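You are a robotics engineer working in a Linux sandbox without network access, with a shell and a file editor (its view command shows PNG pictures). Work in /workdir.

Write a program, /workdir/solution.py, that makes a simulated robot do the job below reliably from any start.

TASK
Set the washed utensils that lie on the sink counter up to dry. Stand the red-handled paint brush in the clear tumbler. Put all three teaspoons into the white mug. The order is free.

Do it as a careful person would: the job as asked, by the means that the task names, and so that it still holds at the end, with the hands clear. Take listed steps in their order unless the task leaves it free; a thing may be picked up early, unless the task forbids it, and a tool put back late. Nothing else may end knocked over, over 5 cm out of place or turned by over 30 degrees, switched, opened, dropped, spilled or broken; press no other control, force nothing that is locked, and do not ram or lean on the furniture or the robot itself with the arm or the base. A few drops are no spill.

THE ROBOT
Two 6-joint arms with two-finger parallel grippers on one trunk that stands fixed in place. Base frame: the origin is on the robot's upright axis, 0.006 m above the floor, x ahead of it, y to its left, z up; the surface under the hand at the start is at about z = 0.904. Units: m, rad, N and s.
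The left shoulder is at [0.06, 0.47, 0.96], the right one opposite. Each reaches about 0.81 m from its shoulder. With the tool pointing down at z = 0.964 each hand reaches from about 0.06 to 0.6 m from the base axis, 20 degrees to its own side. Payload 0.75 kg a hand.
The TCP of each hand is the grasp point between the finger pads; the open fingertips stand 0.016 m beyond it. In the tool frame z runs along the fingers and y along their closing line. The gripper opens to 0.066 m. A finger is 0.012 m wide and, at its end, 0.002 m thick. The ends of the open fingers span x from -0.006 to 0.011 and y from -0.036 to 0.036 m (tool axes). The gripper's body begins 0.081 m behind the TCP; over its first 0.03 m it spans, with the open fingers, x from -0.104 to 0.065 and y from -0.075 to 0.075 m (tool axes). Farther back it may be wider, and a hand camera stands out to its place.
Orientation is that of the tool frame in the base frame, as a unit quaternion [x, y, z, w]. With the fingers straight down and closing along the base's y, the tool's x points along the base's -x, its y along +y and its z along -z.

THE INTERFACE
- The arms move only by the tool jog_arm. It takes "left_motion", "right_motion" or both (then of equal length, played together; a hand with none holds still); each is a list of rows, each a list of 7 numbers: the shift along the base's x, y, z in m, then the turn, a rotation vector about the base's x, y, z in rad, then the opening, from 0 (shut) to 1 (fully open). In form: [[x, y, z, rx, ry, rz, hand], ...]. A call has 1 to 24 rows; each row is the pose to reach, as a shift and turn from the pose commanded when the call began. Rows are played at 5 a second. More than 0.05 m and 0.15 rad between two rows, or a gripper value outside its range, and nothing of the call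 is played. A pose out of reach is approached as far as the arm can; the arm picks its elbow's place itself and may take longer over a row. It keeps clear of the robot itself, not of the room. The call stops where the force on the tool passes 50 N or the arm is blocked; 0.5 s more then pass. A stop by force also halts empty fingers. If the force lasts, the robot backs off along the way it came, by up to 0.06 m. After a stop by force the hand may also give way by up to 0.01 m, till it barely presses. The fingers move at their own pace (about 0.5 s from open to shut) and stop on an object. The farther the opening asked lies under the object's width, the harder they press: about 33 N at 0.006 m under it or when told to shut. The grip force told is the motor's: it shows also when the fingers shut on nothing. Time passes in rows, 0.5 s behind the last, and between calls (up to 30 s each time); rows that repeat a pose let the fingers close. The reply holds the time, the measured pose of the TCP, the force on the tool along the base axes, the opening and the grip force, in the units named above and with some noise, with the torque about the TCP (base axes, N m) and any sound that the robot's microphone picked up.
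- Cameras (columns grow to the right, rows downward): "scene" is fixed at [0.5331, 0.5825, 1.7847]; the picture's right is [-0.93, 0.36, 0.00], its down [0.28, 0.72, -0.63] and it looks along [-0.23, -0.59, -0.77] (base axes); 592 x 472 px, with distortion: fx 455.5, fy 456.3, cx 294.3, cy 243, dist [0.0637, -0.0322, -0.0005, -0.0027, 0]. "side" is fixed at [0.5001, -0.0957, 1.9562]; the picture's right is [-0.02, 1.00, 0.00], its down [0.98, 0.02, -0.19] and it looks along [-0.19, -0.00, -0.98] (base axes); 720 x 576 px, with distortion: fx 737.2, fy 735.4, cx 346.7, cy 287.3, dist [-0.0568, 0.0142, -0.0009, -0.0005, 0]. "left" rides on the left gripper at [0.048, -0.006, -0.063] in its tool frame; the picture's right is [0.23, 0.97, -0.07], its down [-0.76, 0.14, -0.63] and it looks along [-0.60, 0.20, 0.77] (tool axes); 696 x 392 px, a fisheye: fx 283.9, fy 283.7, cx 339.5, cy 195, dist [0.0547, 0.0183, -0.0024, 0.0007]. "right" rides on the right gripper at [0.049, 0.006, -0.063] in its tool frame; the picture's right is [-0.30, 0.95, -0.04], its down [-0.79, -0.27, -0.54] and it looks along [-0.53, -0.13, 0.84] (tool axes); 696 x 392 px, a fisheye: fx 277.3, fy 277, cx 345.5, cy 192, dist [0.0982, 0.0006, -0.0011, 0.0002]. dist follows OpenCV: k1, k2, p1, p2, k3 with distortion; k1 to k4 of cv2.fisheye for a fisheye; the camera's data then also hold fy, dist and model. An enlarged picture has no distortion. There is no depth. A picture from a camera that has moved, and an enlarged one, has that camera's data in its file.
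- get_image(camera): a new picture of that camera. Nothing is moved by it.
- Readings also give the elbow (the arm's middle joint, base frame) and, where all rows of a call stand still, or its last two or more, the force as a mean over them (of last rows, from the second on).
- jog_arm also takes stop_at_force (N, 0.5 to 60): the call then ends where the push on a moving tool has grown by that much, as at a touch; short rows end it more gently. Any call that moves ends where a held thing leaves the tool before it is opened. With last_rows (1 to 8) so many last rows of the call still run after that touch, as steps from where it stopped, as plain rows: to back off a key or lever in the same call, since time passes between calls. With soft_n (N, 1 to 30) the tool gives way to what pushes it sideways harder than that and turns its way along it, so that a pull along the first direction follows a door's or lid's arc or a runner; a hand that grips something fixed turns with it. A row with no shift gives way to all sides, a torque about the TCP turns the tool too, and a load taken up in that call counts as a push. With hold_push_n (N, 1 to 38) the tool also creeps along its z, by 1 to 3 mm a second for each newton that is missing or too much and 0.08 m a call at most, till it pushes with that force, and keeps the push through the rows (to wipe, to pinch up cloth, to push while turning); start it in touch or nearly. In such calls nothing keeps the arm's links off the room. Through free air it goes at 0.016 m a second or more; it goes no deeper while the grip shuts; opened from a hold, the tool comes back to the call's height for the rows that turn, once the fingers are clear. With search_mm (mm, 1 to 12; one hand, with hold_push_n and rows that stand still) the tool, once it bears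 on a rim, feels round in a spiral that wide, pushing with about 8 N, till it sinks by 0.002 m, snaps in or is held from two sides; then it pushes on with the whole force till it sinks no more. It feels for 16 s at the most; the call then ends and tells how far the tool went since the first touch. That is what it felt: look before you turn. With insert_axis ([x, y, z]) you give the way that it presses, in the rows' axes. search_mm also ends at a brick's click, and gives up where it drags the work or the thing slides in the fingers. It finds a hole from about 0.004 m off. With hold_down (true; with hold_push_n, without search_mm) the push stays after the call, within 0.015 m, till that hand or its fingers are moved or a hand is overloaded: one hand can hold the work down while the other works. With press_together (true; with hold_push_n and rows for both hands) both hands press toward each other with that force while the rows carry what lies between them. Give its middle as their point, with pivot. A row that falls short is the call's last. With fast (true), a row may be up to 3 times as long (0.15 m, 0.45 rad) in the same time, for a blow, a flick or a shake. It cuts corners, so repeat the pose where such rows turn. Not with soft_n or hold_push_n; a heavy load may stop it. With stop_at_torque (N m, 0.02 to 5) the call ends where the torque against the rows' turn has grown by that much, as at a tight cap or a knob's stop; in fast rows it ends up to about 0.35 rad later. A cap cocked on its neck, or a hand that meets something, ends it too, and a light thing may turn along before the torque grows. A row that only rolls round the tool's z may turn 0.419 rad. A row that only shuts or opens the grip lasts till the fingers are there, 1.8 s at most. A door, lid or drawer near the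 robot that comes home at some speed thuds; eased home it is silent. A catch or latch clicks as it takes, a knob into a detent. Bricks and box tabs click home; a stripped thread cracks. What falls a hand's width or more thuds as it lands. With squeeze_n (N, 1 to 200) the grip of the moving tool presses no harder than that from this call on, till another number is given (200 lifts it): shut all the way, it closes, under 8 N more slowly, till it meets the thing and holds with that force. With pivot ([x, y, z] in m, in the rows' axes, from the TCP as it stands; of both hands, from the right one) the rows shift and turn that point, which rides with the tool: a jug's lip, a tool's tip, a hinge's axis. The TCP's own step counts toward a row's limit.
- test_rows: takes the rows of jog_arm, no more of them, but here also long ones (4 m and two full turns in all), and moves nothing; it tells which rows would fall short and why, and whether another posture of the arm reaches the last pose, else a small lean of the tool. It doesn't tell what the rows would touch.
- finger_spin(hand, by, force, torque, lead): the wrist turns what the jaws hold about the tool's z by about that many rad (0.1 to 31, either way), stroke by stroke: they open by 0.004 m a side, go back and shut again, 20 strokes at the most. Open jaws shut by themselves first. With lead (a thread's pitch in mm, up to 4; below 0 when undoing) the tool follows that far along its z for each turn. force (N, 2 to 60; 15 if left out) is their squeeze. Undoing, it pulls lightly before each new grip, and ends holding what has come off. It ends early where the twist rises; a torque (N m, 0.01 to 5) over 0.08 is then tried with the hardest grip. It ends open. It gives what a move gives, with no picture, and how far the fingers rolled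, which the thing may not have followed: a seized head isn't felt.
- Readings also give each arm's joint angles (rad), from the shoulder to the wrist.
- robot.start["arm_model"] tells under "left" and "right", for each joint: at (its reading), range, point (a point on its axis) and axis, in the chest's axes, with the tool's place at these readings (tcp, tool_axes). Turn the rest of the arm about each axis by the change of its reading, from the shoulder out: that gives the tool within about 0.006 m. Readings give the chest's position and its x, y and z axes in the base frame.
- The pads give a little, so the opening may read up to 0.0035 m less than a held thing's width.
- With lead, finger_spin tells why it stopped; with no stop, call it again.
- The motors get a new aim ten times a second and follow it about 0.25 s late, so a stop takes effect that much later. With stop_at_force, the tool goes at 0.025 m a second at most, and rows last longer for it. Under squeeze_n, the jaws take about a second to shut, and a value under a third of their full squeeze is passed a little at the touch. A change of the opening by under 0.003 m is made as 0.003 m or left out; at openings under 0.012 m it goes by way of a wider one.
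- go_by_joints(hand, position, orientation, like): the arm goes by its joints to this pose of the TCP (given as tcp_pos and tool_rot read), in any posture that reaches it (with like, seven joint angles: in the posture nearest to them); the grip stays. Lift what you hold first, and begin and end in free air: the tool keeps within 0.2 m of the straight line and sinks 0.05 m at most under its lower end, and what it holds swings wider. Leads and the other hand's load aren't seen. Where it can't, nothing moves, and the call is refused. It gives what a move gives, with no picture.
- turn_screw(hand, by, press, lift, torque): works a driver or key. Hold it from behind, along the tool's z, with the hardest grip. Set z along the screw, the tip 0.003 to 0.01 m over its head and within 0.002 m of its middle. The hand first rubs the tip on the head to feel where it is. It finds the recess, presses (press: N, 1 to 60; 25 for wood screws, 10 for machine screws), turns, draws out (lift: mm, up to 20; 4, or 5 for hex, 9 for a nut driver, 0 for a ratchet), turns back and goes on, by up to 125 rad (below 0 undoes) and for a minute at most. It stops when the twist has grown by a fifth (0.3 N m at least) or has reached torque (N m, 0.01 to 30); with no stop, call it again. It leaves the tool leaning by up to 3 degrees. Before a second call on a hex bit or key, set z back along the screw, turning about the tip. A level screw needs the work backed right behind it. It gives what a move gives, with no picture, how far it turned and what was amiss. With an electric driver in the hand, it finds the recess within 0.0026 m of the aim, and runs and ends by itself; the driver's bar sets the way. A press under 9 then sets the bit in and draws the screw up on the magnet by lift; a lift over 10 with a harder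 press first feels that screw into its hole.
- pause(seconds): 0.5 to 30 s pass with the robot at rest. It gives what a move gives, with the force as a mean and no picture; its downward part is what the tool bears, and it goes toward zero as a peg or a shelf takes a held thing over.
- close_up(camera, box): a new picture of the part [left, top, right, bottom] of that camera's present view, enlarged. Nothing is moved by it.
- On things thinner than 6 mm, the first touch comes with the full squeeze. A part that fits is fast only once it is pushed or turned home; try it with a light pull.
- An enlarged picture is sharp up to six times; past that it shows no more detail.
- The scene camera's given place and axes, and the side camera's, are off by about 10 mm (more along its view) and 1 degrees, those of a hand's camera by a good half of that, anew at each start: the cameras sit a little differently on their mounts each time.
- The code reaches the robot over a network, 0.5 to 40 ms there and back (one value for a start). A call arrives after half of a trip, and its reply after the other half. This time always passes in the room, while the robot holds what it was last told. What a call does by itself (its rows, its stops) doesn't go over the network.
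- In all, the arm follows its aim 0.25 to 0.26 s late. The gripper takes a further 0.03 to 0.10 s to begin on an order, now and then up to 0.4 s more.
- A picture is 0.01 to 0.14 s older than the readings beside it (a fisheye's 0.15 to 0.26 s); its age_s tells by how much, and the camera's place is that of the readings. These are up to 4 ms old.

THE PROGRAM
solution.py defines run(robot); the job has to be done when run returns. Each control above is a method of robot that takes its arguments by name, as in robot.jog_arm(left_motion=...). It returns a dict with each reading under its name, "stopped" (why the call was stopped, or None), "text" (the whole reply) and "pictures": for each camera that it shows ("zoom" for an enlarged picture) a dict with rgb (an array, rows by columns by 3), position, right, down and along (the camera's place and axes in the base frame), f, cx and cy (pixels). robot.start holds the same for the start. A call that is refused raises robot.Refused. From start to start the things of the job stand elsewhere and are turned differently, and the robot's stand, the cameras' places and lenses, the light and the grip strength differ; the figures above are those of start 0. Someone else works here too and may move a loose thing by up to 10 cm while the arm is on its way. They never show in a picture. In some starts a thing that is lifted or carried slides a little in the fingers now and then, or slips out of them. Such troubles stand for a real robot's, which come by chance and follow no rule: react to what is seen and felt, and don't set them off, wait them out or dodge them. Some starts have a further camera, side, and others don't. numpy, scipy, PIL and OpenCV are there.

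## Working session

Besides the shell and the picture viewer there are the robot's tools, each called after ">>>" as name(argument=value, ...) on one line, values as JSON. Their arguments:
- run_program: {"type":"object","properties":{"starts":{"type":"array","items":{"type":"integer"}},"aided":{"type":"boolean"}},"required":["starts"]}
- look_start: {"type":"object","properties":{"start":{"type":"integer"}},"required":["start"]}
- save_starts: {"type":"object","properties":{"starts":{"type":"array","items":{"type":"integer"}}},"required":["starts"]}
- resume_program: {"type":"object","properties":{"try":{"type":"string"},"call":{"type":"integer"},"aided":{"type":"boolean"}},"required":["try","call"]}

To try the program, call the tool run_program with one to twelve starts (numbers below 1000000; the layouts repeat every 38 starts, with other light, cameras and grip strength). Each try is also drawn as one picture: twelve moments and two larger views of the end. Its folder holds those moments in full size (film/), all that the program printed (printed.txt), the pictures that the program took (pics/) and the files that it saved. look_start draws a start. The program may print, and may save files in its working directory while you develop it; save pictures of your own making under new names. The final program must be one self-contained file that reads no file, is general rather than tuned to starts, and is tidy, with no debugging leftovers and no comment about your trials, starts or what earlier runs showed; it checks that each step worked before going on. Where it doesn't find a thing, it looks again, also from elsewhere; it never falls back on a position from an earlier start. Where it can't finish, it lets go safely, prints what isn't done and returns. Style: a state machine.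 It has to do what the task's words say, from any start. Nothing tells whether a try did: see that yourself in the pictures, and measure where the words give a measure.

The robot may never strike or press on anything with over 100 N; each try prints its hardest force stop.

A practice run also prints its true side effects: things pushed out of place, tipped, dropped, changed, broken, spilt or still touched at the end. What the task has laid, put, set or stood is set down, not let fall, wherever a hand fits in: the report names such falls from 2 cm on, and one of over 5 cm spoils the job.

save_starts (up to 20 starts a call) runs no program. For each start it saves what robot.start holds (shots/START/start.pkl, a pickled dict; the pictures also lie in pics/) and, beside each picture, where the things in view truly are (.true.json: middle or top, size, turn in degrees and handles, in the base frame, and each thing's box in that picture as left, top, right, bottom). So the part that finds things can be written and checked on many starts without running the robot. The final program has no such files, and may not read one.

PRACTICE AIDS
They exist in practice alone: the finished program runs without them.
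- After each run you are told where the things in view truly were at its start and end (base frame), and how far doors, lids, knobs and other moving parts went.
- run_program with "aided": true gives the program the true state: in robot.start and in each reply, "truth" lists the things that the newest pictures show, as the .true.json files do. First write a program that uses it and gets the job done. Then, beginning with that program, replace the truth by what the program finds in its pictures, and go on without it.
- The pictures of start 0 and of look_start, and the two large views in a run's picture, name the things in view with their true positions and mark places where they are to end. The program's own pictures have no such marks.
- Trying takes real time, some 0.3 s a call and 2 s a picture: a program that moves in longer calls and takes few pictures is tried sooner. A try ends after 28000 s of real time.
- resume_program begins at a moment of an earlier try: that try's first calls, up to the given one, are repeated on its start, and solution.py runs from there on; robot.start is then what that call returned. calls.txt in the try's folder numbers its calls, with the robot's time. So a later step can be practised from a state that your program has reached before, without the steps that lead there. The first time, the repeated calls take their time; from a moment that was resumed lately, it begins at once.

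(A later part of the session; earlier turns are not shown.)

```bash
cd /workdir && cat src/p7.py
```

```text
# ---------------------------------------------------------------- the job

class State(Enum):
    LOCATE = auto()     # find the work and choose the arm
    SURVEY = auto()     # look the counter over from several places
    CHOOSE = auto()     # take stock, and plan for the next utensil
    APPROACH = auto()   # go over it and see that it is still there
    GRASP = auto()      # take it, lift it and see that it came along
    CARRY = auto()      # bring it over its vessel
    AIM = auto()        # see how it sits in the fingers, and that the vessel is still there
    INSERT = auto()     # lower it to the bottom
    RELEASE = auto()    # let go and draw back
    SET_DOWN = auto()   # lay it on the counter, for a better grasp or to give up
    RECOVER = auto()    # get clear after a stopped move
    FINISH = auto()


class Job:
    MOST_STEPS = 70
    MOST_TRIES_AT_A_SPOT = 4
    MOST_IDLE_SURVEYS = 3
    MOST_AIMS = 7
    MOST_ALARMS = 2

    def __init__(self, robot):
        self.robot, self.random = robot, np.random.default_rng(0)
        self.fixed_cameras = [name for name in ("scene", "side") if name in robot.start["pictures"]]
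        self.arm = self.idle_arm = self.calibration = self.hand = self.eyes = self.home = None
        self.spots = self.centre = self.scene = None
        self.target = self.held = self.grasp = self.regrasp = None
        self.way_in, self.way_out = [], []
        self.released, self.standing = dict.fromkeys(GOALS, 0), dict.fromkeys(GOALS, 0)
        self.missed_at, self.idle_surveys, self.aims, self.alarms, self.set_downs = [], 0, 0, 0, 0

    def run(self):
        state = State.LOCATE
        for _ in range(self.MOST_STEPS):
            state = self.step(state)
            if state is State.FINISH:
                break
        for state in (State.RECOVER, State.SET_DOWN) * 2:
            if self.held:
                self.step(state)
        self.step(State.FINISH)
        print("Not done: " + "; ".join(self.left_to_do()) if self.left_to_do() else "Done.")

    def step(self, state):
        try:
            return getattr(self, "do_" + state.name.lower())()
        except (Halted, self.robot.Refused):
            return State.RECOVER

    # ---- what is known

    def left_to_do(self):
        return [f"{goal.count - count} x {goal.utensil} not in the {goal.vessel}"
                for goal, count in self.standing.items() if count < goal.count]

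    def take_stock(self):
        """Spoons in the mug hide each other, so those count too that were let go in it and lie nowhere else."""
        for goal in GOALS:
            seen, lying = (sum(u.goal is goal for u in group) for group in (self.scene.standing, self.scene.lying))
            self.released[goal] = min(max(self.released[goal], seen), goal.count - lying)
            self.standing[goal] = self.released[goal] if seen else 0

    def space(self, without=None):
        scene = self.scene
        points = [utensil.points for utensil in scene.lying + scene.standing if utensil is not without]
        return Space(self.arm, scene.room, scene.vessels, points + [scene.mug_handle])

    def insertion(self, utensil, grasps):
        """Spoons that are already in the mug take up room at its bottom."""
        rise = 0.003 + 0.006 * self.released[utensil.goal]
        return plan_insertion(self.space(utensil), utensil, grasps, self.scene.vessel(utensil.goal.vessel), rise)

    def misses(self, utensil):
        """How often the hand has set out for this spot without getting the utensil."""
        return sum(length(utensil.pose[:3, 3] - spot) < 0.012 for spot in self.missed_at)

    def plans_for(self, utensil):
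        """Plans as (cost, utensil, grasp, regrasp): straight into the vessel, or by way of a better place."""
        misses, options = self.misses(utensil), grasp_options(utensil, True)
        ideal = self.insertion(utensil, options) if misses < self.MOST_TRIES_AT_A_SPOT else None
        if not ideal:
            return
        for_vessel, for_moving = (
            [replace(grasp, cost=grasp.cost + misses * self.random.uniform(4, 6))
             for grasp in workable(self.space(utensil), utensil, grasps)]
            for grasps in (options, grasp_options(utensil, False)))
        direct = self.insertion(utensil, for_vessel)
        if direct:
            yield direct[0], utensil, direct[1], None
        if for_moving:
            move = min(for_moving, key=lambda grasp: grasp.cost)
            yield ideal[0] + move.cost + 1.5 + 4 * self.set_downs, utensil, move, ideal[1]

    def check_held(self, views):
        """Updates the held utensil's place in the fingers, or finds it gone.

        Shut fingers may yet hold a thin handle by its faces: then it keeps its place in the picture as the hand moves.
        """
        hand = self.hand
        seen, score = fit_held(views, hand.tool, self.held, hand.opening < 0.75 * self.grasp.width)
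        log('held', dump(self, views, 'held', held=(seen.goal.utensil, seen.pose, seen.size, self.held.pose), rims=[v.rim for v in self.scene.vessels]), f'{score:.2f} open {hand.opening*1e3:.1f} tip', ((seen.tip - self.held.tip) * 1e3).round(), f'roll {np.degrees(np.arcsin(seen.pose[1, 2])):.0f}')
        if hand.opening < 0.0008:
            over_vessel = self.over_vessel()
            hand.glide(backed_off(hand.tool, 0.012), SLOW)
            again = outline_score([self.eyes.from_hand()], place(hand.tool, seen.points)[None])[0]
            log('again', again)
            if again < 0.42:
                self.released[self.held.goal] += over_vessel
                self.held = None
                hand.set_fingers(self.grasp.width + RELEASE_GAP)
                return False
        if score > 0.45:
            self.held = seen
        return True

    def vessel_shift(self, views, vessel):
        """None if the vessel seems to have gone; but not over and over, where the surveys keep finding it."""
        shift = rim_shift(views, vessel)
        self.alarms += shift is None
        return np.zeros(3) if shift is None and self.alarms > self.MOST_ALARMS else shift

    def held_tip(self):
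        return place(self.hand.tool, self.held.tip[None])[0]

    def over_vessel(self):
        vessel = self.scene.vessel(self.held.goal.vessel)
        return int(length((self.held_tip() - vessel.centre)[:2]) < vessel.radius)

    def travel(self, space, goal):
        path = find_route(space, self.hand.q, goal, self.hand.opening, self.held)
        if path is None: log('NOROUTE', dump(self, [], 'noroute', pack=(space, goal, self.held)))
        if path is not None:
            self.hand.follow(path, CARRYING if self.held else FAST)
        return path is not None

    # ---- the states

    def do_locate(self):
        start, sides = self.robot.start, ["left", "right"]
        if self.spots is None:
            self.spots = red_spots([View(name, start["pictures"][name]) for name in self.fixed_cameras]
                                   + [View(side, hand_picture(self.robot, side)) for side in sides])
            self.spots += [vector(0.45, start[side + "_tcp_pos"][1] / 2, 0) for side in sides]
        if not self.spots or self.scene and not self.travel(self.space(), self.home):
            return State.FINISH
        self.centre, self.scene = self.spots.pop(0), None
        self.arm, idle = (Arm(start, side) for side in sorted(sides, key=lambda s: length(self.centre - start[s + "_tcp_pos"])))
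        elbow, wrist, tool = idle.links(idle.joints(idle.from_base(tool_pose(start, idle.side))))
        self.idle_arm = np.vstack([np.linspace(elbow, wrist, 15), place(tool, hand_points(FULL_OPENING))])
        self.calibration = Calibration(start, self.arm, self.fixed_cameras)
        self.hand = Hand(self.robot, self.hand.readings if self.hand else start, self.arm, self.calibration)
        self.eyes, self.home = Eyes(self.robot, self.hand), self.hand.q
        return State.SURVEY

    def do_survey(self):
        earlier = self.scene
        if not self.held and self.hand.asked_opening < FULL_OPENING:
            self.hand.set_fingers(FULL_OPENING)
        views = self.eyes.from_room(self.centre, 0.33 if earlier else 0.42) + [self.eyes.from_hand()]
        taken, space = [self.hand.q], earlier and self.space()
        for count in (7,) if earlier else (0, 5, 5):
            looks = choose_looks(space, views[-1], taken, count, self.random, self.hand.opening, self.held) if count else []
            for q in looks:
                if self.travel(space, q):
                    views.append(self.eyes.from_hand())
                    taken.append(self.hand.q)
            if count and not earlier:
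                self.centre = space.room.targets().mean(0)
            grid = Grid(self.centre, 0.5, 1.25 * MM)
            self.calibration.improve(views, grid, not earlier)
            space = Space(self.arm, Room(views, grid, self.arm.shoulder, self.idle_arm, earlier and earlier.room), [])
        known = earlier.vessels if earlier and (self.held or all(earlier.vessel(goal.vessel) for goal in GOALS)) else []
        self.scene = Scene(views, space.room, known, SPOONS_IN_MUG.count - self.released[SPOONS_IN_MUG] - bool(self.held))
        self.take_stock()
        log('survey', dump(self, views, lines=[u.points for u in self.scene.lying + self.scene.standing], rims=[v.rim for v in self.scene.vessels]), [(u.goal.utensil, u.pose[:2, 3]) for u in self.scene.lying], [u.goal.utensil for u in self.scene.standing], [(v.name, v.rim[:2]) for v in self.scene.vessels])
        if not earlier and not self.scene.lying and not self.scene.vessels:
            return State.LOCATE
        return State.CARRY if self.held else State.CHOOSE

    def do_choose(self):
        for goal in GOALS:
            plans = [plan for utensil in self.scene.lying if utensil.goal is goal and self.scene.vessel(goal.vessel)
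                     for plan in self.plans_for(utensil)]
            if plans:
                log('plans', [(round(float(p[0]), 1), desc(p[2]), p[3] and desc(p[3])) for p in sorted(plans, key=lambda plan: plan[0])[:3]])
                _, self.target, self.grasp, self.regrasp = min(plans, key=lambda plan: plan[0])
                self.missed_at.append(self.target.pose[:3, 3])
                return State.APPROACH
        if self.scene.lying: log('NOPLAN', dump(self, [], 'noplan', pack=light(self.scene)))
        self.idle_surveys += 1
        return State.SURVEY if self.left_to_do() and self.idle_surveys <= self.MOST_IDLE_SURVEYS else State.FINISH

    def do_approach(self):
        hover = backed_off(self.target.pose @ self.grasp.tool, HOVER)
        self.hand.set_fingers(self.grasp.opening)
        if not self.travel(self.space(), self.arm.joints(hover)):
            return State.SURVEY
        views = self.eyes.from_all(self.target.pose[:3, 3], 0.25)
        seen, score = fit_lying(views[:1], self.target, 0.006)
        log('hover', dump(self, views, 'hover', lying=(seen.goal.utensil, seen.pose, seen.size), rims=[v.rim for v in self.scene.vessels]), f'{score:.2f}', ((seen.pose - self.target.pose)[:2, 3] * 1e3).round(1))
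        least = 0.55 if self.misses(self.target) < 2 else 0.42
        if score < least or any(self.vessel_shift(views, vessel) is None for vessel in self.scene.vessels):
            return State.SURVEY
        self.target.pose = seen.pose
        return State.GRASP

    def do_grasp(self):
        hand, tool = self.hand, self.target.pose @ self.grasp.tool
        hand.touch_down(frame(-hand.tip_height(tool) * UP) @ tool)
        hand.pinch(self.grasp.width)
        log('shut', round(hand.opening * 1e3, 1), hand.readings[self.arm.side + '_gripper_force'], f'tip {hand.tip_height(hand.tool)*1e3:.1f} off', ((np.linalg.inv(tool) @ hand.tool)[:3, 3] * 1e3).round(1))
        self.scene.lying.remove(self.target)
        self.held, self.aims = replace(self.target, pose=np.linalg.inv(self.grasp.tool)), 0
        hand.glide(backed_off(tool, 0.035), SLOW)
        if not self.check_held(self.eyes.from_all(hand.tool[:3, 3])):
            return State.RECOVER
        self.missed_at.pop()
        return State.SET_DOWN if self.regrasp else State.CARRY

    def do_carry(self):
        self.aims += 1
        plan = self.insertion(self.held, [Grasp(np.linalg.inv(self.held.pose), self.grasp.width, 0.0)])
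        log('carry', plan and (round(float(plan[0]), 1), (plan[2][-1] @ self.held.pose)[:3, 0]))
        if not plan or self.aims > self.MOST_AIMS or not self.travel(self.space(), self.arm.joints(plan[2][0])):
            return State.SET_DOWN
        self.way_in = plan[2]
        return State.AIM

    def do_aim(self):
        vessel, tip = self.scene.vessel(self.held.goal.vessel), self.held.tip
        views = self.eyes.from_all(vessel.rim[:3] + 0.05 * UP)
        if not self.check_held(views):
            return State.RECOVER
        shift = self.vessel_shift(views, vessel)
        if shift is None:
            return State.SURVEY
        if length(self.held.tip - tip) > 0.006:
            return State.CARRY
        self.way_in = frame(shift) @ self.way_in
        return State.INSERT

    def do_insert(self):
        hand, vessel = self.hand, self.scene.vessel(self.held.goal.vessel)
        self.way_out = list(self.way_in)
        for tool, speed in zip(self.way_in[[1, 3, 4]], (SLOW, SLOW, CREEP)):
            hand.glide(tool, speed)
        views = self.eyes.from_all(vessel.rim[:3])
        log('bottom', dump(self, views, 'bottom', rim=vessel.rim, held=(self.held.goal.utensil, self.held.pose, self.held.size)), hand.opening, ((hand.tool - self.way_in[-1])[:3, 3] * 1e3).round())
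        if self.vessel_shift(views, vessel) is None or hand.tool[2, 3] > self.way_in[-1, 2, 3] + 0.02:
            return State.RECOVER
        return State.RELEASE

    def do_release(self):
        self.released[self.held.goal] += 1
        self.held, self.way_out, self.alarms, self.set_downs = None, [withdrawn(self.hand.tool)], 0, 0
        self.hand.set_fingers(self.grasp.width + RELEASE_GAP, 4)
        self.hand.glide(self.way_out[0], SLOW)
        self.way_out = []
        return State.SURVEY

    def do_set_down(self):
        hand, space = self.hand, self.space()
        options = islice(set_down_options(space, self.held, self.grasp.width, self.regrasp, hand.q), 0, 60, 12)
        for tool in chain(options, [self.target.pose @ laying_tool(self.held, self.grasp.width)]):
            if self.travel(space, self.arm.joints(backed_off(tool, 0.035))):
                break
        else:
            return State.SURVEY
        spot, tip = tool @ np.linalg.inv(laying_tool(self.held, self.grasp.width)), self.held.tip
        if not self.check_held(self.eyes.from_all(hand.tool[:3, 3])):
            return State.RECOVER
        if length(self.held.tip - tip) > 0.01:
            return State.SET_DOWN
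        hand.touch_down(spot @ laying_tool(self.held, self.grasp.width))
        laid, self.held = replace(self.held, pose=spot), None
        self.set_downs += 1
        hand.set_fingers(self.grasp.width + RELEASE_GAP, 3)
        hand.glide(backed_off(hand.tool, HOVER), SLOW)
        seen, score = fit_lying([self.eyes.from_hand()], laid, 0.008)
        log('laid', f'{score:.2f}', ((seen.pose - laid.pose)[:2, 3] * 1e3).round(1))
        if score < 0.55:
            return State.SURVEY
        self.scene.lying.append(seen)
        return State.CHOOSE

    def do_recover(self):
        hand = self.hand
        if self.way_out:
            for tool in self.way_out[::-1]:
                if tool[2, 3] > hand.tool[2, 3]:
                    hand.glide(tool, SLOW)
            self.way_out = []
        elif hand.tip_height(hand.tool) < 0.05:
            hand.glide(backed_off(hand.tool, 0.04), SLOW)
        else:
            hand.retrace()
        if self.held:
            self.check_held(self.eyes.from_all(hand.tool[:3, 3]))
        return State.SURVEY

    def do_finish(self):
        if self.scene:
            self.travel(self.space(), self.home)
        return State.FINISH


def run(robot):
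    Job(robot).run()
```

>>> run_program(starts=[1,7,19,30,8,35], aided=true)

```text
start 1: the program ran to its end; ended at 502 s after 351 calls; force stops 0; side effects: none; picture: runs/014_start1/film.png
truly, at the start (base frame, m): teaspoon middle [0.514, -0.042, 0.922], turned -75.0 degrees; transfer-wrapped mug middle [0.573, 0.099, 0.962], turned 26.0 degrees; teaspoon middle [0.587, -0.114, 0.922], turned -82.0 degrees; teaspoon middle [0.693, -0.098, 0.922], turned 94.0 degrees; paint brush middle [0.476, -0.157, 0.924], turned 103.0 degrees; tumbler middle [0.61, -0.297, 0.96], turned -165.0 degrees
truly, at the end (base frame, m): teaspoon middle [0.561, 0.096, 0.978], turned -171.0 degrees; transfer-wrapped mug middle [0.572, 0.098, 0.962], turned 26.0 degrees; teaspoon middle [0.568, 0.096, 0.979], turned -109.0 degrees; teaspoon middle [0.557, 0.095, 0.979], turned -98.0 degrees; paint brush middle [0.65, -0.296, 1.019], turned 0.0 degrees; tumbler middle [0.616, -0.296, 0.96], turned -166.0 degrees
truly, parts that move: spoon drawer slides from 0 (shut) to 351 (open) mm: 67 at the start, 67 to 67 on the way, 67 at the end; microwave door turns from 0 (shut) to 100 (open) degrees: 0 at the start, 0 to 0 on the way, 0 at the end; microwave turntable turns from 0 (shut) to 90 (open) degrees: 0 at the start, 0 to 0 on the way, 0 at the end
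Done.
loc sur MOVE cho app gra car aim car aim ins rel sur MOVE cho app gra car aim car aim ins rec sur car aim ins rel sur MOVE sur IN IN cho fin
real time 1082 cpu 94

start 7: the program ran to its end; ended at 365 s after 260 calls; force stops 0; side effects: none; picture: runs/014_start7/film.png
truly, at the start (base frame, m): teaspoon middle [0.533, -0.171, 0.921], turned -67.0 degrees; transfer-wrapped mug middle [0.572, 0.0, 0.961], turned -94.0 degrees; teaspoon middle [0.599, -0.147, 0.921], turned -91.0 degrees; teaspoon middle [0.427, -0.127, 0.921], turned 108.0 degrees; paint brush middle [0.691, -0.187, 0.922], turned 108.0 degrees; tumbler middle [0.554, -0.357, 0.956], turned -105.0 degrees
truly, at the end (base frame, m): teaspoon middle [0.582, 0.022, 0.976], turned 161.0 degrees; transfer-wrapped mug middle [0.572, 0.0, 0.961], turned -94.0 degrees; teaspoon middle [0.575, 0.025, 0.975], turned -121.0 degrees; teaspoon middle [0.591, 0.018, 0.978], turned -125.0 degrees; paint brush middle [0.585, -0.351, 1.011], turned 9.0 degrees; tumbler middle [0.553, -0.357, 0.956], turned -105.0 degrees
truly, parts that move: spoon drawer slides from 0 (shut) to 351 (open) mm: 0 at the start, 0 to 0 on the way, 0 at the end; microwave door turns from 0 (shut) to 100 (open) degrees: 0 at the start, 0 to 0 on the way, 0 at the end; microwave turntable turns from 0 (shut) to 90 (open) degrees: 0 at the start, 0 to 0 on the way, 0 at the end
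Done.
loc sur IN IN MOVE IN MOVE IN cho fin
real time 798 cpu 71

start 19: the program ran to its end; ended at 524 s after 347 calls; force stops 0; side effects: none; picture: runs/014_start19/film.png
truly, at the start (base frame, m): teaspoon middle [0.495, -0.101, 0.926], turned -95.0 degrees; transfer-wrapped mug middle [0.544, 0.054, 0.966], turned 36.0 degrees; teaspoon middle [0.573, -0.113, 0.926], turned -92.0 degrees; teaspoon middle [0.614, -0.242, 0.926], turned 85.0 degrees; paint brush middle [0.4, -0.03, 0.927], turned -94.0 degrees; tumbler middle [0.413, -0.293, 0.963], turned -155.0 degrees; tall steel canister lid middle [0.691, -0.352, 1.201], turned 174.0 degrees; tall steel canister middle [0.691, -0.352, 1.065], turned 174.0 degrees
truly, at the end (base frame, m): teaspoon middle [0.538, 0.054, 0.984], turned -131.0 degrees; transfer-wrapped mug middle [0.544, 0.054, 0.966], turned 36.0 degrees; teaspoon middle [0.54, 0.046, 0.982], turned -139.0 degrees; teaspoon middle [0.53, 0.05, 0.982], turned -129.0 degrees; paint brush middle [0.441, -0.272, 1.02], turned 39.0 degrees; tumbler middle [0.413, -0.293, 0.963], turned -155.0 degrees; tall steel canister lid middle [0.691, -0.352, 1.201], turned 174.0 degrees
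truly, parts that move: spoon drawer slides from 0 (shut) to 351 (open) mm: 26.2 at the start, 26.2 to 26.2 on the way, 26.2 at the end; microwave door turns from 0 (shut) to 100 (open) degrees: 0 at the start, 0 to 0 on the way, 0 at the end
Done.
loc sur cho app gra rec sur MOVE cho app gra car aim car aim ins rel sur MOVE IN MOVE IN cho app gra car aim car aim ins rel sur cho fin
real time 1161 cpu 119

start 30: the program ran to its end; ended at 401 s after 258 calls; force stops 0; side effects: none; picture: runs/014_start30/film.png
truly, at the start (base frame, m): teaspoon middle [0.474, -0.09, 0.917], turned 70.0 degrees; transfer-wrapped mug middle [0.575, 0.059, 0.957], turned 48.0 degrees; teaspoon middle [0.569, -0.184, 0.917], turned -77.0 degrees; teaspoon middle [0.632, -0.185, 0.917], turned -59.0 degrees; paint brush middle [0.408, -0.12, 0.918], turned 82.0 degrees; tumbler middle [0.417, -0.359, 0.956], turned 179.0 degrees; tall steel canister lid middle [0.644, -0.46, 1.182], turned 126.0 degrees; paper towel roll middle [0.459, -0.614, 1.335], turned 174.0 degrees; tall steel canister middle [0.644, -0.46, 1.051], turned 126.0 degrees
truly, at the end (base frame, m): teaspoon middle [0.572, 0.057, 0.975], turned -131.0 degrees; transfer-wrapped mug middle [0.574, 0.058, 0.957], turned 48.0 degrees; teaspoon middle [0.565, 0.053, 0.973], turned -99.0 degrees; teaspoon middle [0.571, 0.045, 0.972], turned -142.0 degrees; paint brush middle [0.436, -0.393, 1.014], turned -61.0 degrees; tumbler middle [0.419, -0.362, 0.956], turned 179.0 degrees; tall steel canister lid middle [0.644, -0.46, 1.182], turned 126.0 degrees; paper towel roll middle [0.459, -0.614, 1.335], turned 174.0 degrees; tall steel canister middle [0.644, -0.46, 1.051], turned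 126.0 degrees
truly, parts that move: spoon drawer slides from 0 (shut) to 351 (open) mm: 0 at the start, 0 to 0 on the way, 0 at the end; microwave door turns from 0 (shut) to 100 (open) degrees: 0 at the start, 0 to 0 on the way, 0 at the end; microwave turntable turns from 0 (shut) to 90 (open) degrees: 0 at the start, 0 to 0 on the way, 0 at the end
Done.
loc sur IN cho app sur IN IN cho app gra car aim car aim ins rel sur cho fin
real time 852 cpu 80

start 8: the program ran to its end; ended at 406 s after 272 calls; force stops 0; side effects: none; picture: runs/014_start8/film.png
truly, at the start (base frame, m): teaspoon middle [0.495, -0.171, 0.918], turned 106.0 degrees; transfer-wrapped mug middle [0.501, -0.349, 0.958], turned -176.0 degrees; teaspoon middle [0.545, -0.192, 0.918], turned -69.0 degrees; teaspoon middle [0.676, -0.272, 0.918], turned 97.0 degrees; paint brush middle [0.399, -0.231, 0.919], turned -91.0 degrees; tumbler middle [0.467, 0.001, 0.957], turned -74.0 degrees; paper towel roll middle [0.523, -0.643, 1.335], turned -178.0 degrees
truly, at the end (base frame, m): teaspoon middle [0.532, -0.349, 0.975], turned 105.0 degrees; transfer-wrapped mug middle [0.5, -0.345, 0.958], turned -176.0 degrees; teaspoon middle [0.514, -0.362, 0.976], turned 135.0 degrees; teaspoon middle [0.522, -0.347, 0.974], turned 122.0 degrees; paint brush middle [0.485, 0.032, 1.015], turned 59.0 degrees; tumbler middle [0.468, 0.001, 0.957], turned -74.0 degrees; paper towel roll middle [0.523, -0.643, 1.335], turned -178.0 degrees
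truly, parts that move: spoon drawer slides from 0 (shut) to 351 (open) mm: 59.3 at the start, 59.3 to 59.3 on the way, 59.3 at the end; microwave door turns from 0 (shut) to 100 (open) degrees: 0 at the start, 0 to 0 on the way, 0 at the end; microwave turntable turns from 0 (shut) to 90 (open) degrees: 0 at the start, 0 to 0 on the way, 0 at the end; little fan switch turns from -22 (shut) to 22 (open) degrees: -22 at the start, -22 to -22 on the way, -22 at the end
Done.
loc sur MOVE IN IN MOVE set IN cho app gra car aim car aim ins rel sur cho fin
real time 879 cpu 92

start 35: the program ran to its end; ended at 627 s after 435 calls; force stops 0; side effects: none; picture: runs/014_start35/film.png
truly, at the start (base frame, m): teaspoon middle [0.362, -0.262, 0.924], turned -101.0 degrees; transfer-wrapped mug middle [0.457, 0.005, 0.964], turned 168.0 degrees; teaspoon middle [0.512, -0.168, 0.924], turned 92.0 degrees; teaspoon middle [0.348, -0.066, 0.924], turned -68.0 degrees; paint brush middle [0.588, -0.201, 0.925], turned 75.0 degrees; tumbler middle [0.494, -0.294, 0.962], turned -5.0 degrees; tap spout middle [0.672, 0.6, 1.19], turned to 0.0 degrees (shut 0.0, open 60.0); tall steel canister lid middle [0.658, -0.382, 1.197], turned 160.0 degrees; tall steel canister middle [0.658, -0.382, 1.062], turned 160.0 degrees
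truly, at the end (base frame, m): teaspoon middle [0.488, -0.004, 0.982], turned 130.0 degrees; transfer-wrapped mug middle [0.457, 0.005, 0.964], turned 168.0 degrees; teaspoon middle [0.482, 0.001, 0.979], turned -165.0 degrees; teaspoon middle [0.484, 0.007, 0.981], turned -154.0 degrees; paint brush middle [0.526, -0.277, 1.019], turned 25.0 degrees; tumbler middle [0.495, -0.293, 0.962], turned -5.0 degrees; tap spout middle [0.672, 0.6, 1.19], turned to 0.0 degrees (shut 0.0, open 60.0); tall steel canister lid middle [0.658, -0.382, 1.197], turned 160.0 degrees; tall steel canister middle [0.658, -0.382, 1.062], turned 160.0 degrees; jar of cloves middle [0.594, -0.012, 0.966], turned -145.0 degrees
truly, parts that move: tap spout turns from 0 (shut) to 60 (open) degrees: 0 at the start, 0 to 0 on the way, 0 at the end; spoon drawer slides from 0 (shut) to 351 (open) mm: 0 at the start, 0 to 0 on the way, 0 at the end; microwave door turns from 0 (shut) to 100 (open) degrees: 0 at the start, 0 to 0 on the way, 0 at the end; microwave turntable turns from 0 (shut) to 90 (open) degrees: 0 at the start, 0 to 0 on the way, 0 at the end
Done.
loc sur cho app gra car aim car aim ins rel sur IN cho app gra rec sur cho app gra car aim car aim car aim car aim ins rel sur MOVE cho app gra car rec sur car aim rec sur cho app gra car rec sur cho app gra car aim car aim ins rel sur cho fin
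real time 1322 cpu 125
```

```bash
cd /workdir && cat src/p1.py src/p2.py src/devtail.py
```

```text
"""Puts the three teaspoons into the mug and stands the paint brush in the tumbler.

The hand camera surveys the counter. The stone's speckle ties its pictures together, which calibrates
the arm and shows where the counter is bare; the things themselves are found by their outlines.
Places are given in the counter frame: the base frame, raised so that the counter top is z = 0.
"""
from copy import copy
from dataclasses import dataclass, replace
from enum import Enum, auto
from functools import lru_cache
from itertools import chain, combinations, islice, product

import cv2
import numpy as np
from scipy import ndimage, optimize
from scipy.spatial import cKDTree
from scipy.spatial.transform import Rotation

MM = 0.001
UP = np.array([0.0, 0.0, 1.0])
ROUGH_COUNTER_HEIGHT = 0.904
FULL_OPENING = 0.066
FINGERTIP = 0.016
HOVER = 0.06            # distance of the last look before a grasp
RELEASE_GAP = 0.014     # how much wider than the utensil the fingers open to let go


# ---------------------------------------------------------------- geometry

def frame(position, axes=np.eye(3)):
    """Poses (4 x 4) from positions and rotation matrices."""
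    position, axes = np.asarray(position, float), np.asarray(axes, float)
    pose = np.zeros(np.broadcast_shapes(position.shape[:-1], axes.shape[:-2]) + (4, 4))
    pose[..., :3, :3], pose[..., :3, 3], pose[..., 3, 3] = axes, position, 1.0
    return pose


def turn(axis, angle):
    """Rotation matrices about the axis "x", "y" or "z"."""
    angle = np.asarray(angle, float)
    k = "xyz".index(axis)
    i, j = (k + 1) % 3, (k + 2) % 3
    axes = np.zeros(angle.shape + (3, 3))
    axes[..., k, k] = 1.0
    axes[..., i, i] = axes[..., j, j] = np.cos(angle)
    axes[..., j, i], axes[..., i, j] = np.sin(angle), -np.sin(angle)
    return axes


def nudge(six):
    """Poses from a shift and a rotation vector."""
    six = np.asarray(six, float)
    return frame(six[..., :3], Rotation.from_rotvec(six[..., 3:]).as_matrix())


def place(pose, points):
    """A list of points, carried by each of the poses."""
    return points @ np.swapaxes(pose[..., :3, :3], -1, -2) + pose[..., None, :3, 3]


def vector(x, y, z):
    return np.stack(np.broadcast_arrays(x, y, z), -1).astype(float)


def length(v):
    return np.linalg.norm(v, axis=-1)


def unit(v):
    return v / length(v)[..., None]


def compass(angle):
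    return vector(np.cos(angle), np.sin(angle), 0.0)


def bearing(v):
    return np.arctan2(v[..., 1], v[..., 0])


def blur(image, sigma):
    return cv2.GaussianBlur(image, (0, 0), sigma)


def disc(radius):
    return cv2.getStructuringElement(cv2.MORPH_ELLIPSE, (2 * radius + 1, 2 * radius + 1))


class Grid:
    """A square raster over the counter: columns run along x, rows along y."""

    def __init__(self, centre, half, cell):
        self.centre, self.half, self.cell = np.asarray(centre, float)[:2], half, cell
        self.size = int(round(2 * half / cell))
        self.origin = self.centre - half

    def coarser(self, factor):
        return Grid(self.centre, self.half, self.cell * factor)

    def cells(self, points):
        return (points[..., :2] - self.origin) / self.cell

    def points(self, cells=None):
        if cells is None:
            cells = np.stack(np.meshgrid(np.arange(self.size), np.arange(self.size)), -1)
        xy = self.origin + np.asarray(cells) * self.cell
        return vector(xy[..., 0], xy[..., 1], 0.0)


# ---------------------------------------------------------------- the robot's build

class Arm:
    """Kinematics. Joints: heading, upper arm's lean, elbow, forearm roll, wrist pitch, tool roll."""

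    def __init__(self, start, side):
        model = start["arm_model"][side]
        points, limits = np.array(model["point"]), np.array(model["range"])
        self.side = side
        self.counter_height = ROUGH_COUNTER_HEIGHT
        self.root = np.array(start["chest position"]) + points[1]
        self.upper, self.fore = length(points[3] - points[1]), length(points[5] - points[3])
        self.hand = length(np.array(model["tcp"]) - points[5])
        self.low = np.array([-2.0, -1.0, 0.33, limits[4, 0] + 0.5, 0.3, limits[6, 0] + 0.2])
        self.high = np.array([2.0, 1.35, 2.5, limits[4, 1] - 0.5, limits[5, 1] - 0.14, limits[6, 1] - 0.2])

    @property
    def shoulder(self):
        return self.root - self.counter_height * UP

    def from_base(self, pose):
        return frame(-self.counter_height * UP) @ pose

    def links(self, q):
        """Elbow, wrist and tool pose."""
        heading = turn("z", q[..., 0])
        elbow = self.shoulder + self.upper * (heading @ turn("y", q[..., 1]))[..., 2]
        forearm = heading @ turn("y", q[..., 1] + q[..., 2])
        wrist = elbow + self.fore * forearm[..., 2]
        axes = forearm @ turn("z", q[..., 3]) @ turn("y", q[..., 4]) @ turn("z", q[..., 5])
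        return elbow, wrist, frame(wrist + self.hand * axes[..., 2], axes)

    def tool(self, q):
        return self.links(q)[2]

    def joints(self, tool):
        wrist = tool[..., :3, 3] - self.hand * tool[..., :3, 2] - self.shoulder
        span = length(wrist)
        heading = np.arctan2(wrist[..., 1], wrist[..., 0])
        bend = np.arccos(np.clip((span**2 - self.upper**2 - self.fore**2) / (2 * self.upper * self.fore), -1, 1))
        lean = np.arccos(wrist[..., 2] / span)
        lean = lean - np.arctan2(self.fore * np.sin(bend), self.upper + self.fore * np.cos(bend))
        rest = np.swapaxes(turn("z", heading) @ turn("y", lean + bend), -1, -2) @ tool[..., :3, :3]
        twist = np.arctan2(rest[..., 1, 2], rest[..., 0, 2])
        pitch = np.arccos(np.clip(rest[..., 2, 2], -1, 1))
        roll = np.arctan2(rest[..., 2, 1], -rest[..., 2, 0])
        return np.stack([heading, lean, bend, twist, pitch, roll], -1)

    def slack(self, q):
        """Angle left to the nearest joint limit; negative for a pose out of reach."""
        return np.minimum(q - self.low, self.high - q).min(-1)


@lru_cache(maxsize=64)
def finger_points(opening):
    """Points on the edges of the two tapering fingers, in the tool frame."""
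    back = np.linspace(0.0, 0.06, 13)
    edges = [vector(x, opening / 2 + y, FINGERTIP - back)
             for x in (-0.002 - 0.123 * back, 0.008 + 0.266 * back) for y in (0.0, 0.003 + 0.32 * back)]
    return np.array([np.vstack(edges) * [1, sign, 1] for sign in (1, -1)])


def box_points(x, y, z):
    """Points on the faces of a box whose spans are given in mm."""
    ticks = [np.linspace(low, high, int((high - low) / 22) + 2) for low, high in (x, y, z)]
    points = np.array(list(product(*ticks)))
    return MM * points[((points == points.min(0)) | (points == points.max(0))).any(1)]


GRIPPER_BODY = [
    box_points((-32, 32), (-75, 75), (-100, -72)),
    box_points((-115, -60), (-23, 23), (-145, -94)),
    box_points((40, 70), (-20, 20), (-88, -56)),
    box_points((-35, 35), (-35, 35), (-240, -115)),
]


def hand_parts(opening):
    """The hand as convex bodies, the two fingers first."""
    half = opening / 2 / MM
    root = box_points((-15, 30), (half - 10, half + 40), (-81, -44))
    return [*finger_points(opening), root, root * [1, -1, 1], *GRIPPER_BODY]


@lru_cache(maxsize=64)
def hand_points(opening):
    return np.vstack(hand_parts(opening))


# ---------------------------------------------------------------- pictures and calibration

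def camera_pose(picture):
    axes = np.array([picture["right"], picture["down"], picture["along"]]).T
    return frame(picture["position"], Rotation.from_matrix(axes).as_matrix())


def tool_pose(readings, side):
    return frame(readings[side + "_tcp_pos"], Rotation.from_quat(readings[side + "_tool_rot"]).as_matrix())


def edge_field(image):
    """Direction of the local edges as cosine and sine of the doubled angle, whatever their contrast."""
    smooth = blur(image.astype(np.float32), 0.8)
    gx, gy = cv2.Scharr(smooth, -1, 1, 0) / 32, cv2.Scharr(smooth, -1, 0, 1) / 32
    xx, yy, xy = (cv2.transform(g, np.full((1, 3), 1 / 3)) for g in (gx * gx, gy * gy, gx * gy))
    return np.dstack([yy - xx, -2 * xy]) / (xx + yy + 2.0)[..., None]


class View:
    """An undistorted picture with the pose of its camera."""

    def __init__(self, camera, picture):
        self.camera, self.rgb = camera, np.asarray(picture["rgb"])
        self.lens = np.array([[picture["f"], 0, picture["cx"]], [0, picture["f"], picture["cy"]], [0, 0, 1]])
        self.told = camera_pose(picture)
        self.pose = frame(-ROUGH_COUNTER_HEIGHT * UP) @ self.told
        self.clear = np.ones(self.rgb.shape[:2], np.float32)
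        self.edges = blur(edge_field(self.rgb), 1.0)

    def softened(self):
        """The same view with wider edges, for a search from farther off."""
        twin = copy(self)
        twin.edges = blur(self.edges, 3.0)
        return twin

    def project(self, points):
        local = (points - self.pose[:3, 3]) @ (self.pose[:3, :3] @ self.lens.T)
        return np.clip(local[..., :2] / np.maximum(local[..., 2:], 1e-4), -9999, 9999).astype(np.float32)

    def sights(self, points):
        """Directions to the points in the camera's axes."""
        return unit((points - self.pose[:3, 3]) @ self.pose[:3, :3])

    def hide(self, body, window=None):
        """Leaves out what lies behind a convex body, save what shows through its window."""
        clear = np.ones_like(self.clear)
        for points, value in ((body, 0), (window, 1)):
            if points is not None:
                cv2.fillConvexPoly(clear, cv2.convexHull(self.project(points).astype(np.int32)), value)
        self.clear, self.edges = self.clear * clear, self.edges * clear[..., None]

    def flat(self, image, grid, height=0.0):
        """The image as it would look from above if all that it shows lay at this height."""
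        plane = np.array([[grid.cell, 0, grid.origin[0]], [0, grid.cell, grid.origin[1]], [0, 0, height]])
        plane[:, 2] -= self.pose[:3, 3]
        return cv2.warpPerspective(image, self.lens @ self.pose[:3, :3].T @ plane, (grid.size, grid.size),
                                   flags=cv2.INTER_LINEAR | cv2.WARP_INVERSE_MAP)

    def covers(self, grid, height=0.0):
        """The cells that the picture shows from steeply enough."""
        rows, columns = np.ogrid[:self.clear.shape[0], :self.clear.shape[1]]
        x, y = (columns - self.lens[0, 2]) / self.lens[0, 0], (rows - self.lens[1, 2]) / self.lens[1, 1]
        rise = (x * self.pose[2, 0] + y * self.pose[2, 1] + self.pose[2, 2]) / np.sqrt(x * x + y * y + 1)
        return (self.flat(self.clear * (rise < -0.3), grid, height) > 0.99).astype(np.float32)

    def speckle(self, grid):
        """The stone's pattern from above, freed of light and shade; zero where it isn't seen."""
        seen, mm = self.covers(grid), MM / grid.cell
        grey = self.flat(cv2.cvtColor(self.rgb, cv2.COLOR_RGB2GRAY).astype(np.float32), grid)

        def mean(image, sigma):
            return blur(image * seen, sigma * mm) / (blur(seen, sigma * mm) + 1e-6)

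        band = (mean(grey, 1) - mean(grey, 4)) * seen
        return np.clip(band / np.sqrt(mean(band * band, 6) + 2.0), -2.5, 2.5)


def match_patches(first, second, half, reach, count):
    """Cells of the first pattern, and the cells where their surroundings recur in the second."""
    side, rim = 2 * half + 1, half + reach
    usable = (cv2.blur(first * first, (side, side)) > 0.4) & (cv2.blur(second * second, (side, side)) > 0.2)
    usable = usable[rim:-rim, rim:-rim]
    gap = max(int(np.sqrt(usable.sum() / count)), half)
    pairs = []
    for r, c in np.argwhere(usable[::gap, ::gap]) * gap + rim:
        fit = cv2.matchTemplate(second[r - rim:r + rim + 1, c - rim:c + rim + 1],
                                first[r - half:r + half + 1, c - half:c + half + 1], cv2.TM_CCOEFF_NORMED)
        _, top, _, (u, v) = cv2.minMaxLoc(fit)
        if top > 0.45 and 0 < u < 2 * reach and 0 < v < 2 * reach:
            before, after = fit[[v, v - 1], [u - 1, u]], fit[[v, v + 1], [u + 1, u]]
            peak = (after - before) / (2 * (2 * top - after - before) + 1e-9)
            pairs.append([[c, r], peak + [c + u - reach, r + v - reach]])
    if len(pairs) >= 10:
        pairs = np.array(pairs)
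        agree = cv2.findHomography(pairs[:, 0], pairs[:, 1], cv2.RANSAC, 1.5)[1].ravel() > 0
        if agree.sum() >= 10:
            return pairs[agree, 0], pairs[agree, 1]
    return np.zeros((2, 0, 2))


class Calibration:
    """Joint offsets, camera mounts and counter height that make all pictures agree on the counter."""

    JOINT_SPREAD = [0.001, 0.005, 0.005, 0.05, 0.05, 0.05]
    MOUNT_SPREAD = [0.005, 0.005, 0.01] + [0.007] * 3
    FIXED_SPREAD = [0.01, 0.01, 0.02] + [0.017] * 3
    HEIGHT_SPREAD = 0.015

    def __init__(self, start, arm, fixed_cameras):
        self.arm, self.cameras = arm, [arm.side] + fixed_cameras
        self.mount = np.linalg.inv(tool_pose(start, arm.side)) @ camera_pose(start["pictures"][arm.side])
        self.spread = np.array([self.HEIGHT_SPREAD] + self.JOINT_SPREAD + self.MOUNT_SPREAD
                               + self.FIXED_SPREAD * len(fixed_cameras))
        self.values = np.zeros(len(self.spread))
        self.shots, self.ties = [], {}

    @property
    def offsets(self):
        return self.values[1:7]

    def tools(self, told, values):
        """True tool poses at the told poses of the hand camera."""
        q = self.arm.joints(self.arm.from_base(told @ np.linalg.inv(self.mount)))
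        rise = self.arm.counter_height - ROUGH_COUNTER_HEIGHT - values[0]
        return frame(rise * UP) @ self.arm.tool(q + values[1:7])

    def poses(self, values):
        """True camera poses of all shots."""
        camera, told = (np.array(column) for column in zip(*self.shots))
        poses = frame(-(ROUGH_COUNTER_HEIGHT + values[0]) * UP) @ told
        poses[camera == 0] = self.tools(told[camera == 0], values) @ self.mount
        return poses @ nudge(values[7:].reshape(-1, 6))[camera]

    def enter(self, view):
        view.number = len(self.shots)
        self.shots.append((self.cameras.index(view.camera), view.told))
        view.pose = self.poses(self.values)[-1]

    def improve(self, views, grid, rough):
        """Ties the views together by their speckle, searching widely while the calibration is rough."""
        stages = [(grid.coarser(1.6), 10, 35, 100), (grid, 11, 6, 40)] if rough else []
        for raster, half, reach, count in stages + [(grid, 11, 4, 40)]:
            patterns = [(view, view.speckle(raster)) for view in views]
            for (one, first), (other, second) in combinations(patterns, 2):
                here, there = match_patches(first, second, half, reach, count)
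                self.ties[one.number, other.number] = np.stack(
                    [one.sights(raster.points(here)), other.sights(raster.points(there))], 1)
            self.solve()
            poses = self.poses(self.values)
            for view in views:
                view.pose = poses[view.number]

    def solve(self):
        shots = np.repeat(list(self.ties), [len(rays) for rays in self.ties.values()], 0)
        sights = np.concatenate(list(self.ties.values()))

        def misfit(scaled):
            poses = self.poses(scaled * self.spread)[shots]
            rays = np.einsum("...ij,...j->...i", poses[..., :3, :3], sights)
            hits = poses[..., :2, 3] - rays[..., :2] * (poses[..., 2, 3] / rays[..., 2])[..., None]
            gaps = (hits[:, 0] - hits[:, 1]).ravel() / (1.5 * MM)
            return np.r_[gaps / (1 + gaps**2) ** 0.25, scaled]

        self.values = optimize.least_squares(misfit, self.values / self.spread, max_nfev=25).x * self.spread
        self.arm.counter_height = ROUGH_COUNTER_HEIGHT + self.values[0]


# ======== development only ========
import pickle, time, signal, traceback
np.set_printoptions(precision=3, suppress=True, linewidth=200)
_T0 = time.time(); _LOG = []; _N = [0]
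def log(*a):
    with open('log.txt', 'a') as f: print(f'{time.time()-_T0:5.0f}', *a, file=f)
def pack(v):
    return dict(camera=v.camera, lens=v.lens, told=v.told, pose=v.pose, clear=cv2.imencode('.png', v.clear.astype(np.uint8))[1], rgb=cv2.imencode('.png', v.rgb)[1])
def dump(job, views, name='survey', **more):
    _N[0] += 1
    if 'pack' in more: more['pack'] = plain(more['pack'])
    start = {k: v for k, v in job.robot.start.items() if k != 'pictures'}
    pickle.dump(dict(views=[pack(v) for v in views], start=start, side=job.arm.side, z0=job.arm.counter_height, centre=job.centre, values=job.calibration.values,
                     q=job.hand.q, opening=job.hand.opening, truth=job.robot.truth, **more), open(f'{_N[0]:03d}_{name}.pkl', 'wb'))
    return _N[0]
class Watch:
    def __init__(self, robot):
        self.r, self.start, self.Refused, self.n = robot, robot.start, robot.Refused, 0
        self.truth = self.start.get('truth')
        if NO_SIDE: self.start['pictures'].pop('side', None)
    def __getattr__(self, name):
        def call(**kw):
            self.n += 1
            if self.n > 900 or time.time() - _T0 > 3000: raise SystemExit('watchdog')
            r = getattr(self.r, name)(**kw); self.truth = r.get('truth')
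            if r.get('stopped') or 'sound' in r['text'] or 'reach' in r['text']: log('CALL', self.n, name, r.get('stopped'), [l for l in r['text'].split('\n') if 'sound' in l or 'reach' in l])
            return r
        return call
_follow = Hand.follow
def _f(self, path, speed):
    _follow(self, path, speed); g = self.arm.tool(np.array(path[-1]))
    log('  move', self.robot.n, 't', self.readings.get('clock'), 'to', g[:3, 3], 'err', ((self.tool[:3, 3] - g[:3, 3]) * 1e3).round(1), 'dq', ((self.q - path[-1]) * 1e3).round().astype(int), 's', self.last_sense[1].round(1), 'F', self.readings[self.arm.side + '_force'])
Hand.follow = _f
def desc(g):
    z = g.tool[:3, 2]
    return f"{(g.tool @ [0.003, 0, 0.011, 1])[0]*1e3:.0f}/{np.degrees(np.arcsin(z[0])):.0f}/{np.degrees(np.arctan2(z[1],-z[2])):.0f}"
def plain(x):
    if isinstance(x, Shape): return 'SHAPE:' + next(k for k, v in globals().items() if v is x)
    if isinstance(x, (list, tuple)): return type(x)(plain(v) for v in x)
    if isinstance(x, (Space, Arm, Room, Grid, Vessel, Utensil, Scene, Grasp)):
        return {'CLASS': type(x).__name__, **{k: plain(v) for k, v in vars(x).items() if k not in ('views', 'edges', 'agreement')}}
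    return x
light = lambda x: x
_step = Job.step; _SEQ = []
def _s(self, state):
    log('STATE', state.name, self.robot.n); _SEQ.append(state.name[:3].lower())
    return _step(self, state)
Job.step = _s
_run = run
def run(robot):
    try: signal.alarm(3300)
    except Exception as e: print('no alarm', e)
    _run(Watch(robot))
    print(' '.join(_SEQ).replace('cho app gra car aim ins rel sur', 'IN').replace('cho app gra set', 'MOVE'))
    print('real time', round(time.time() - _T0), 'cpu', round(time.process_time()))
```

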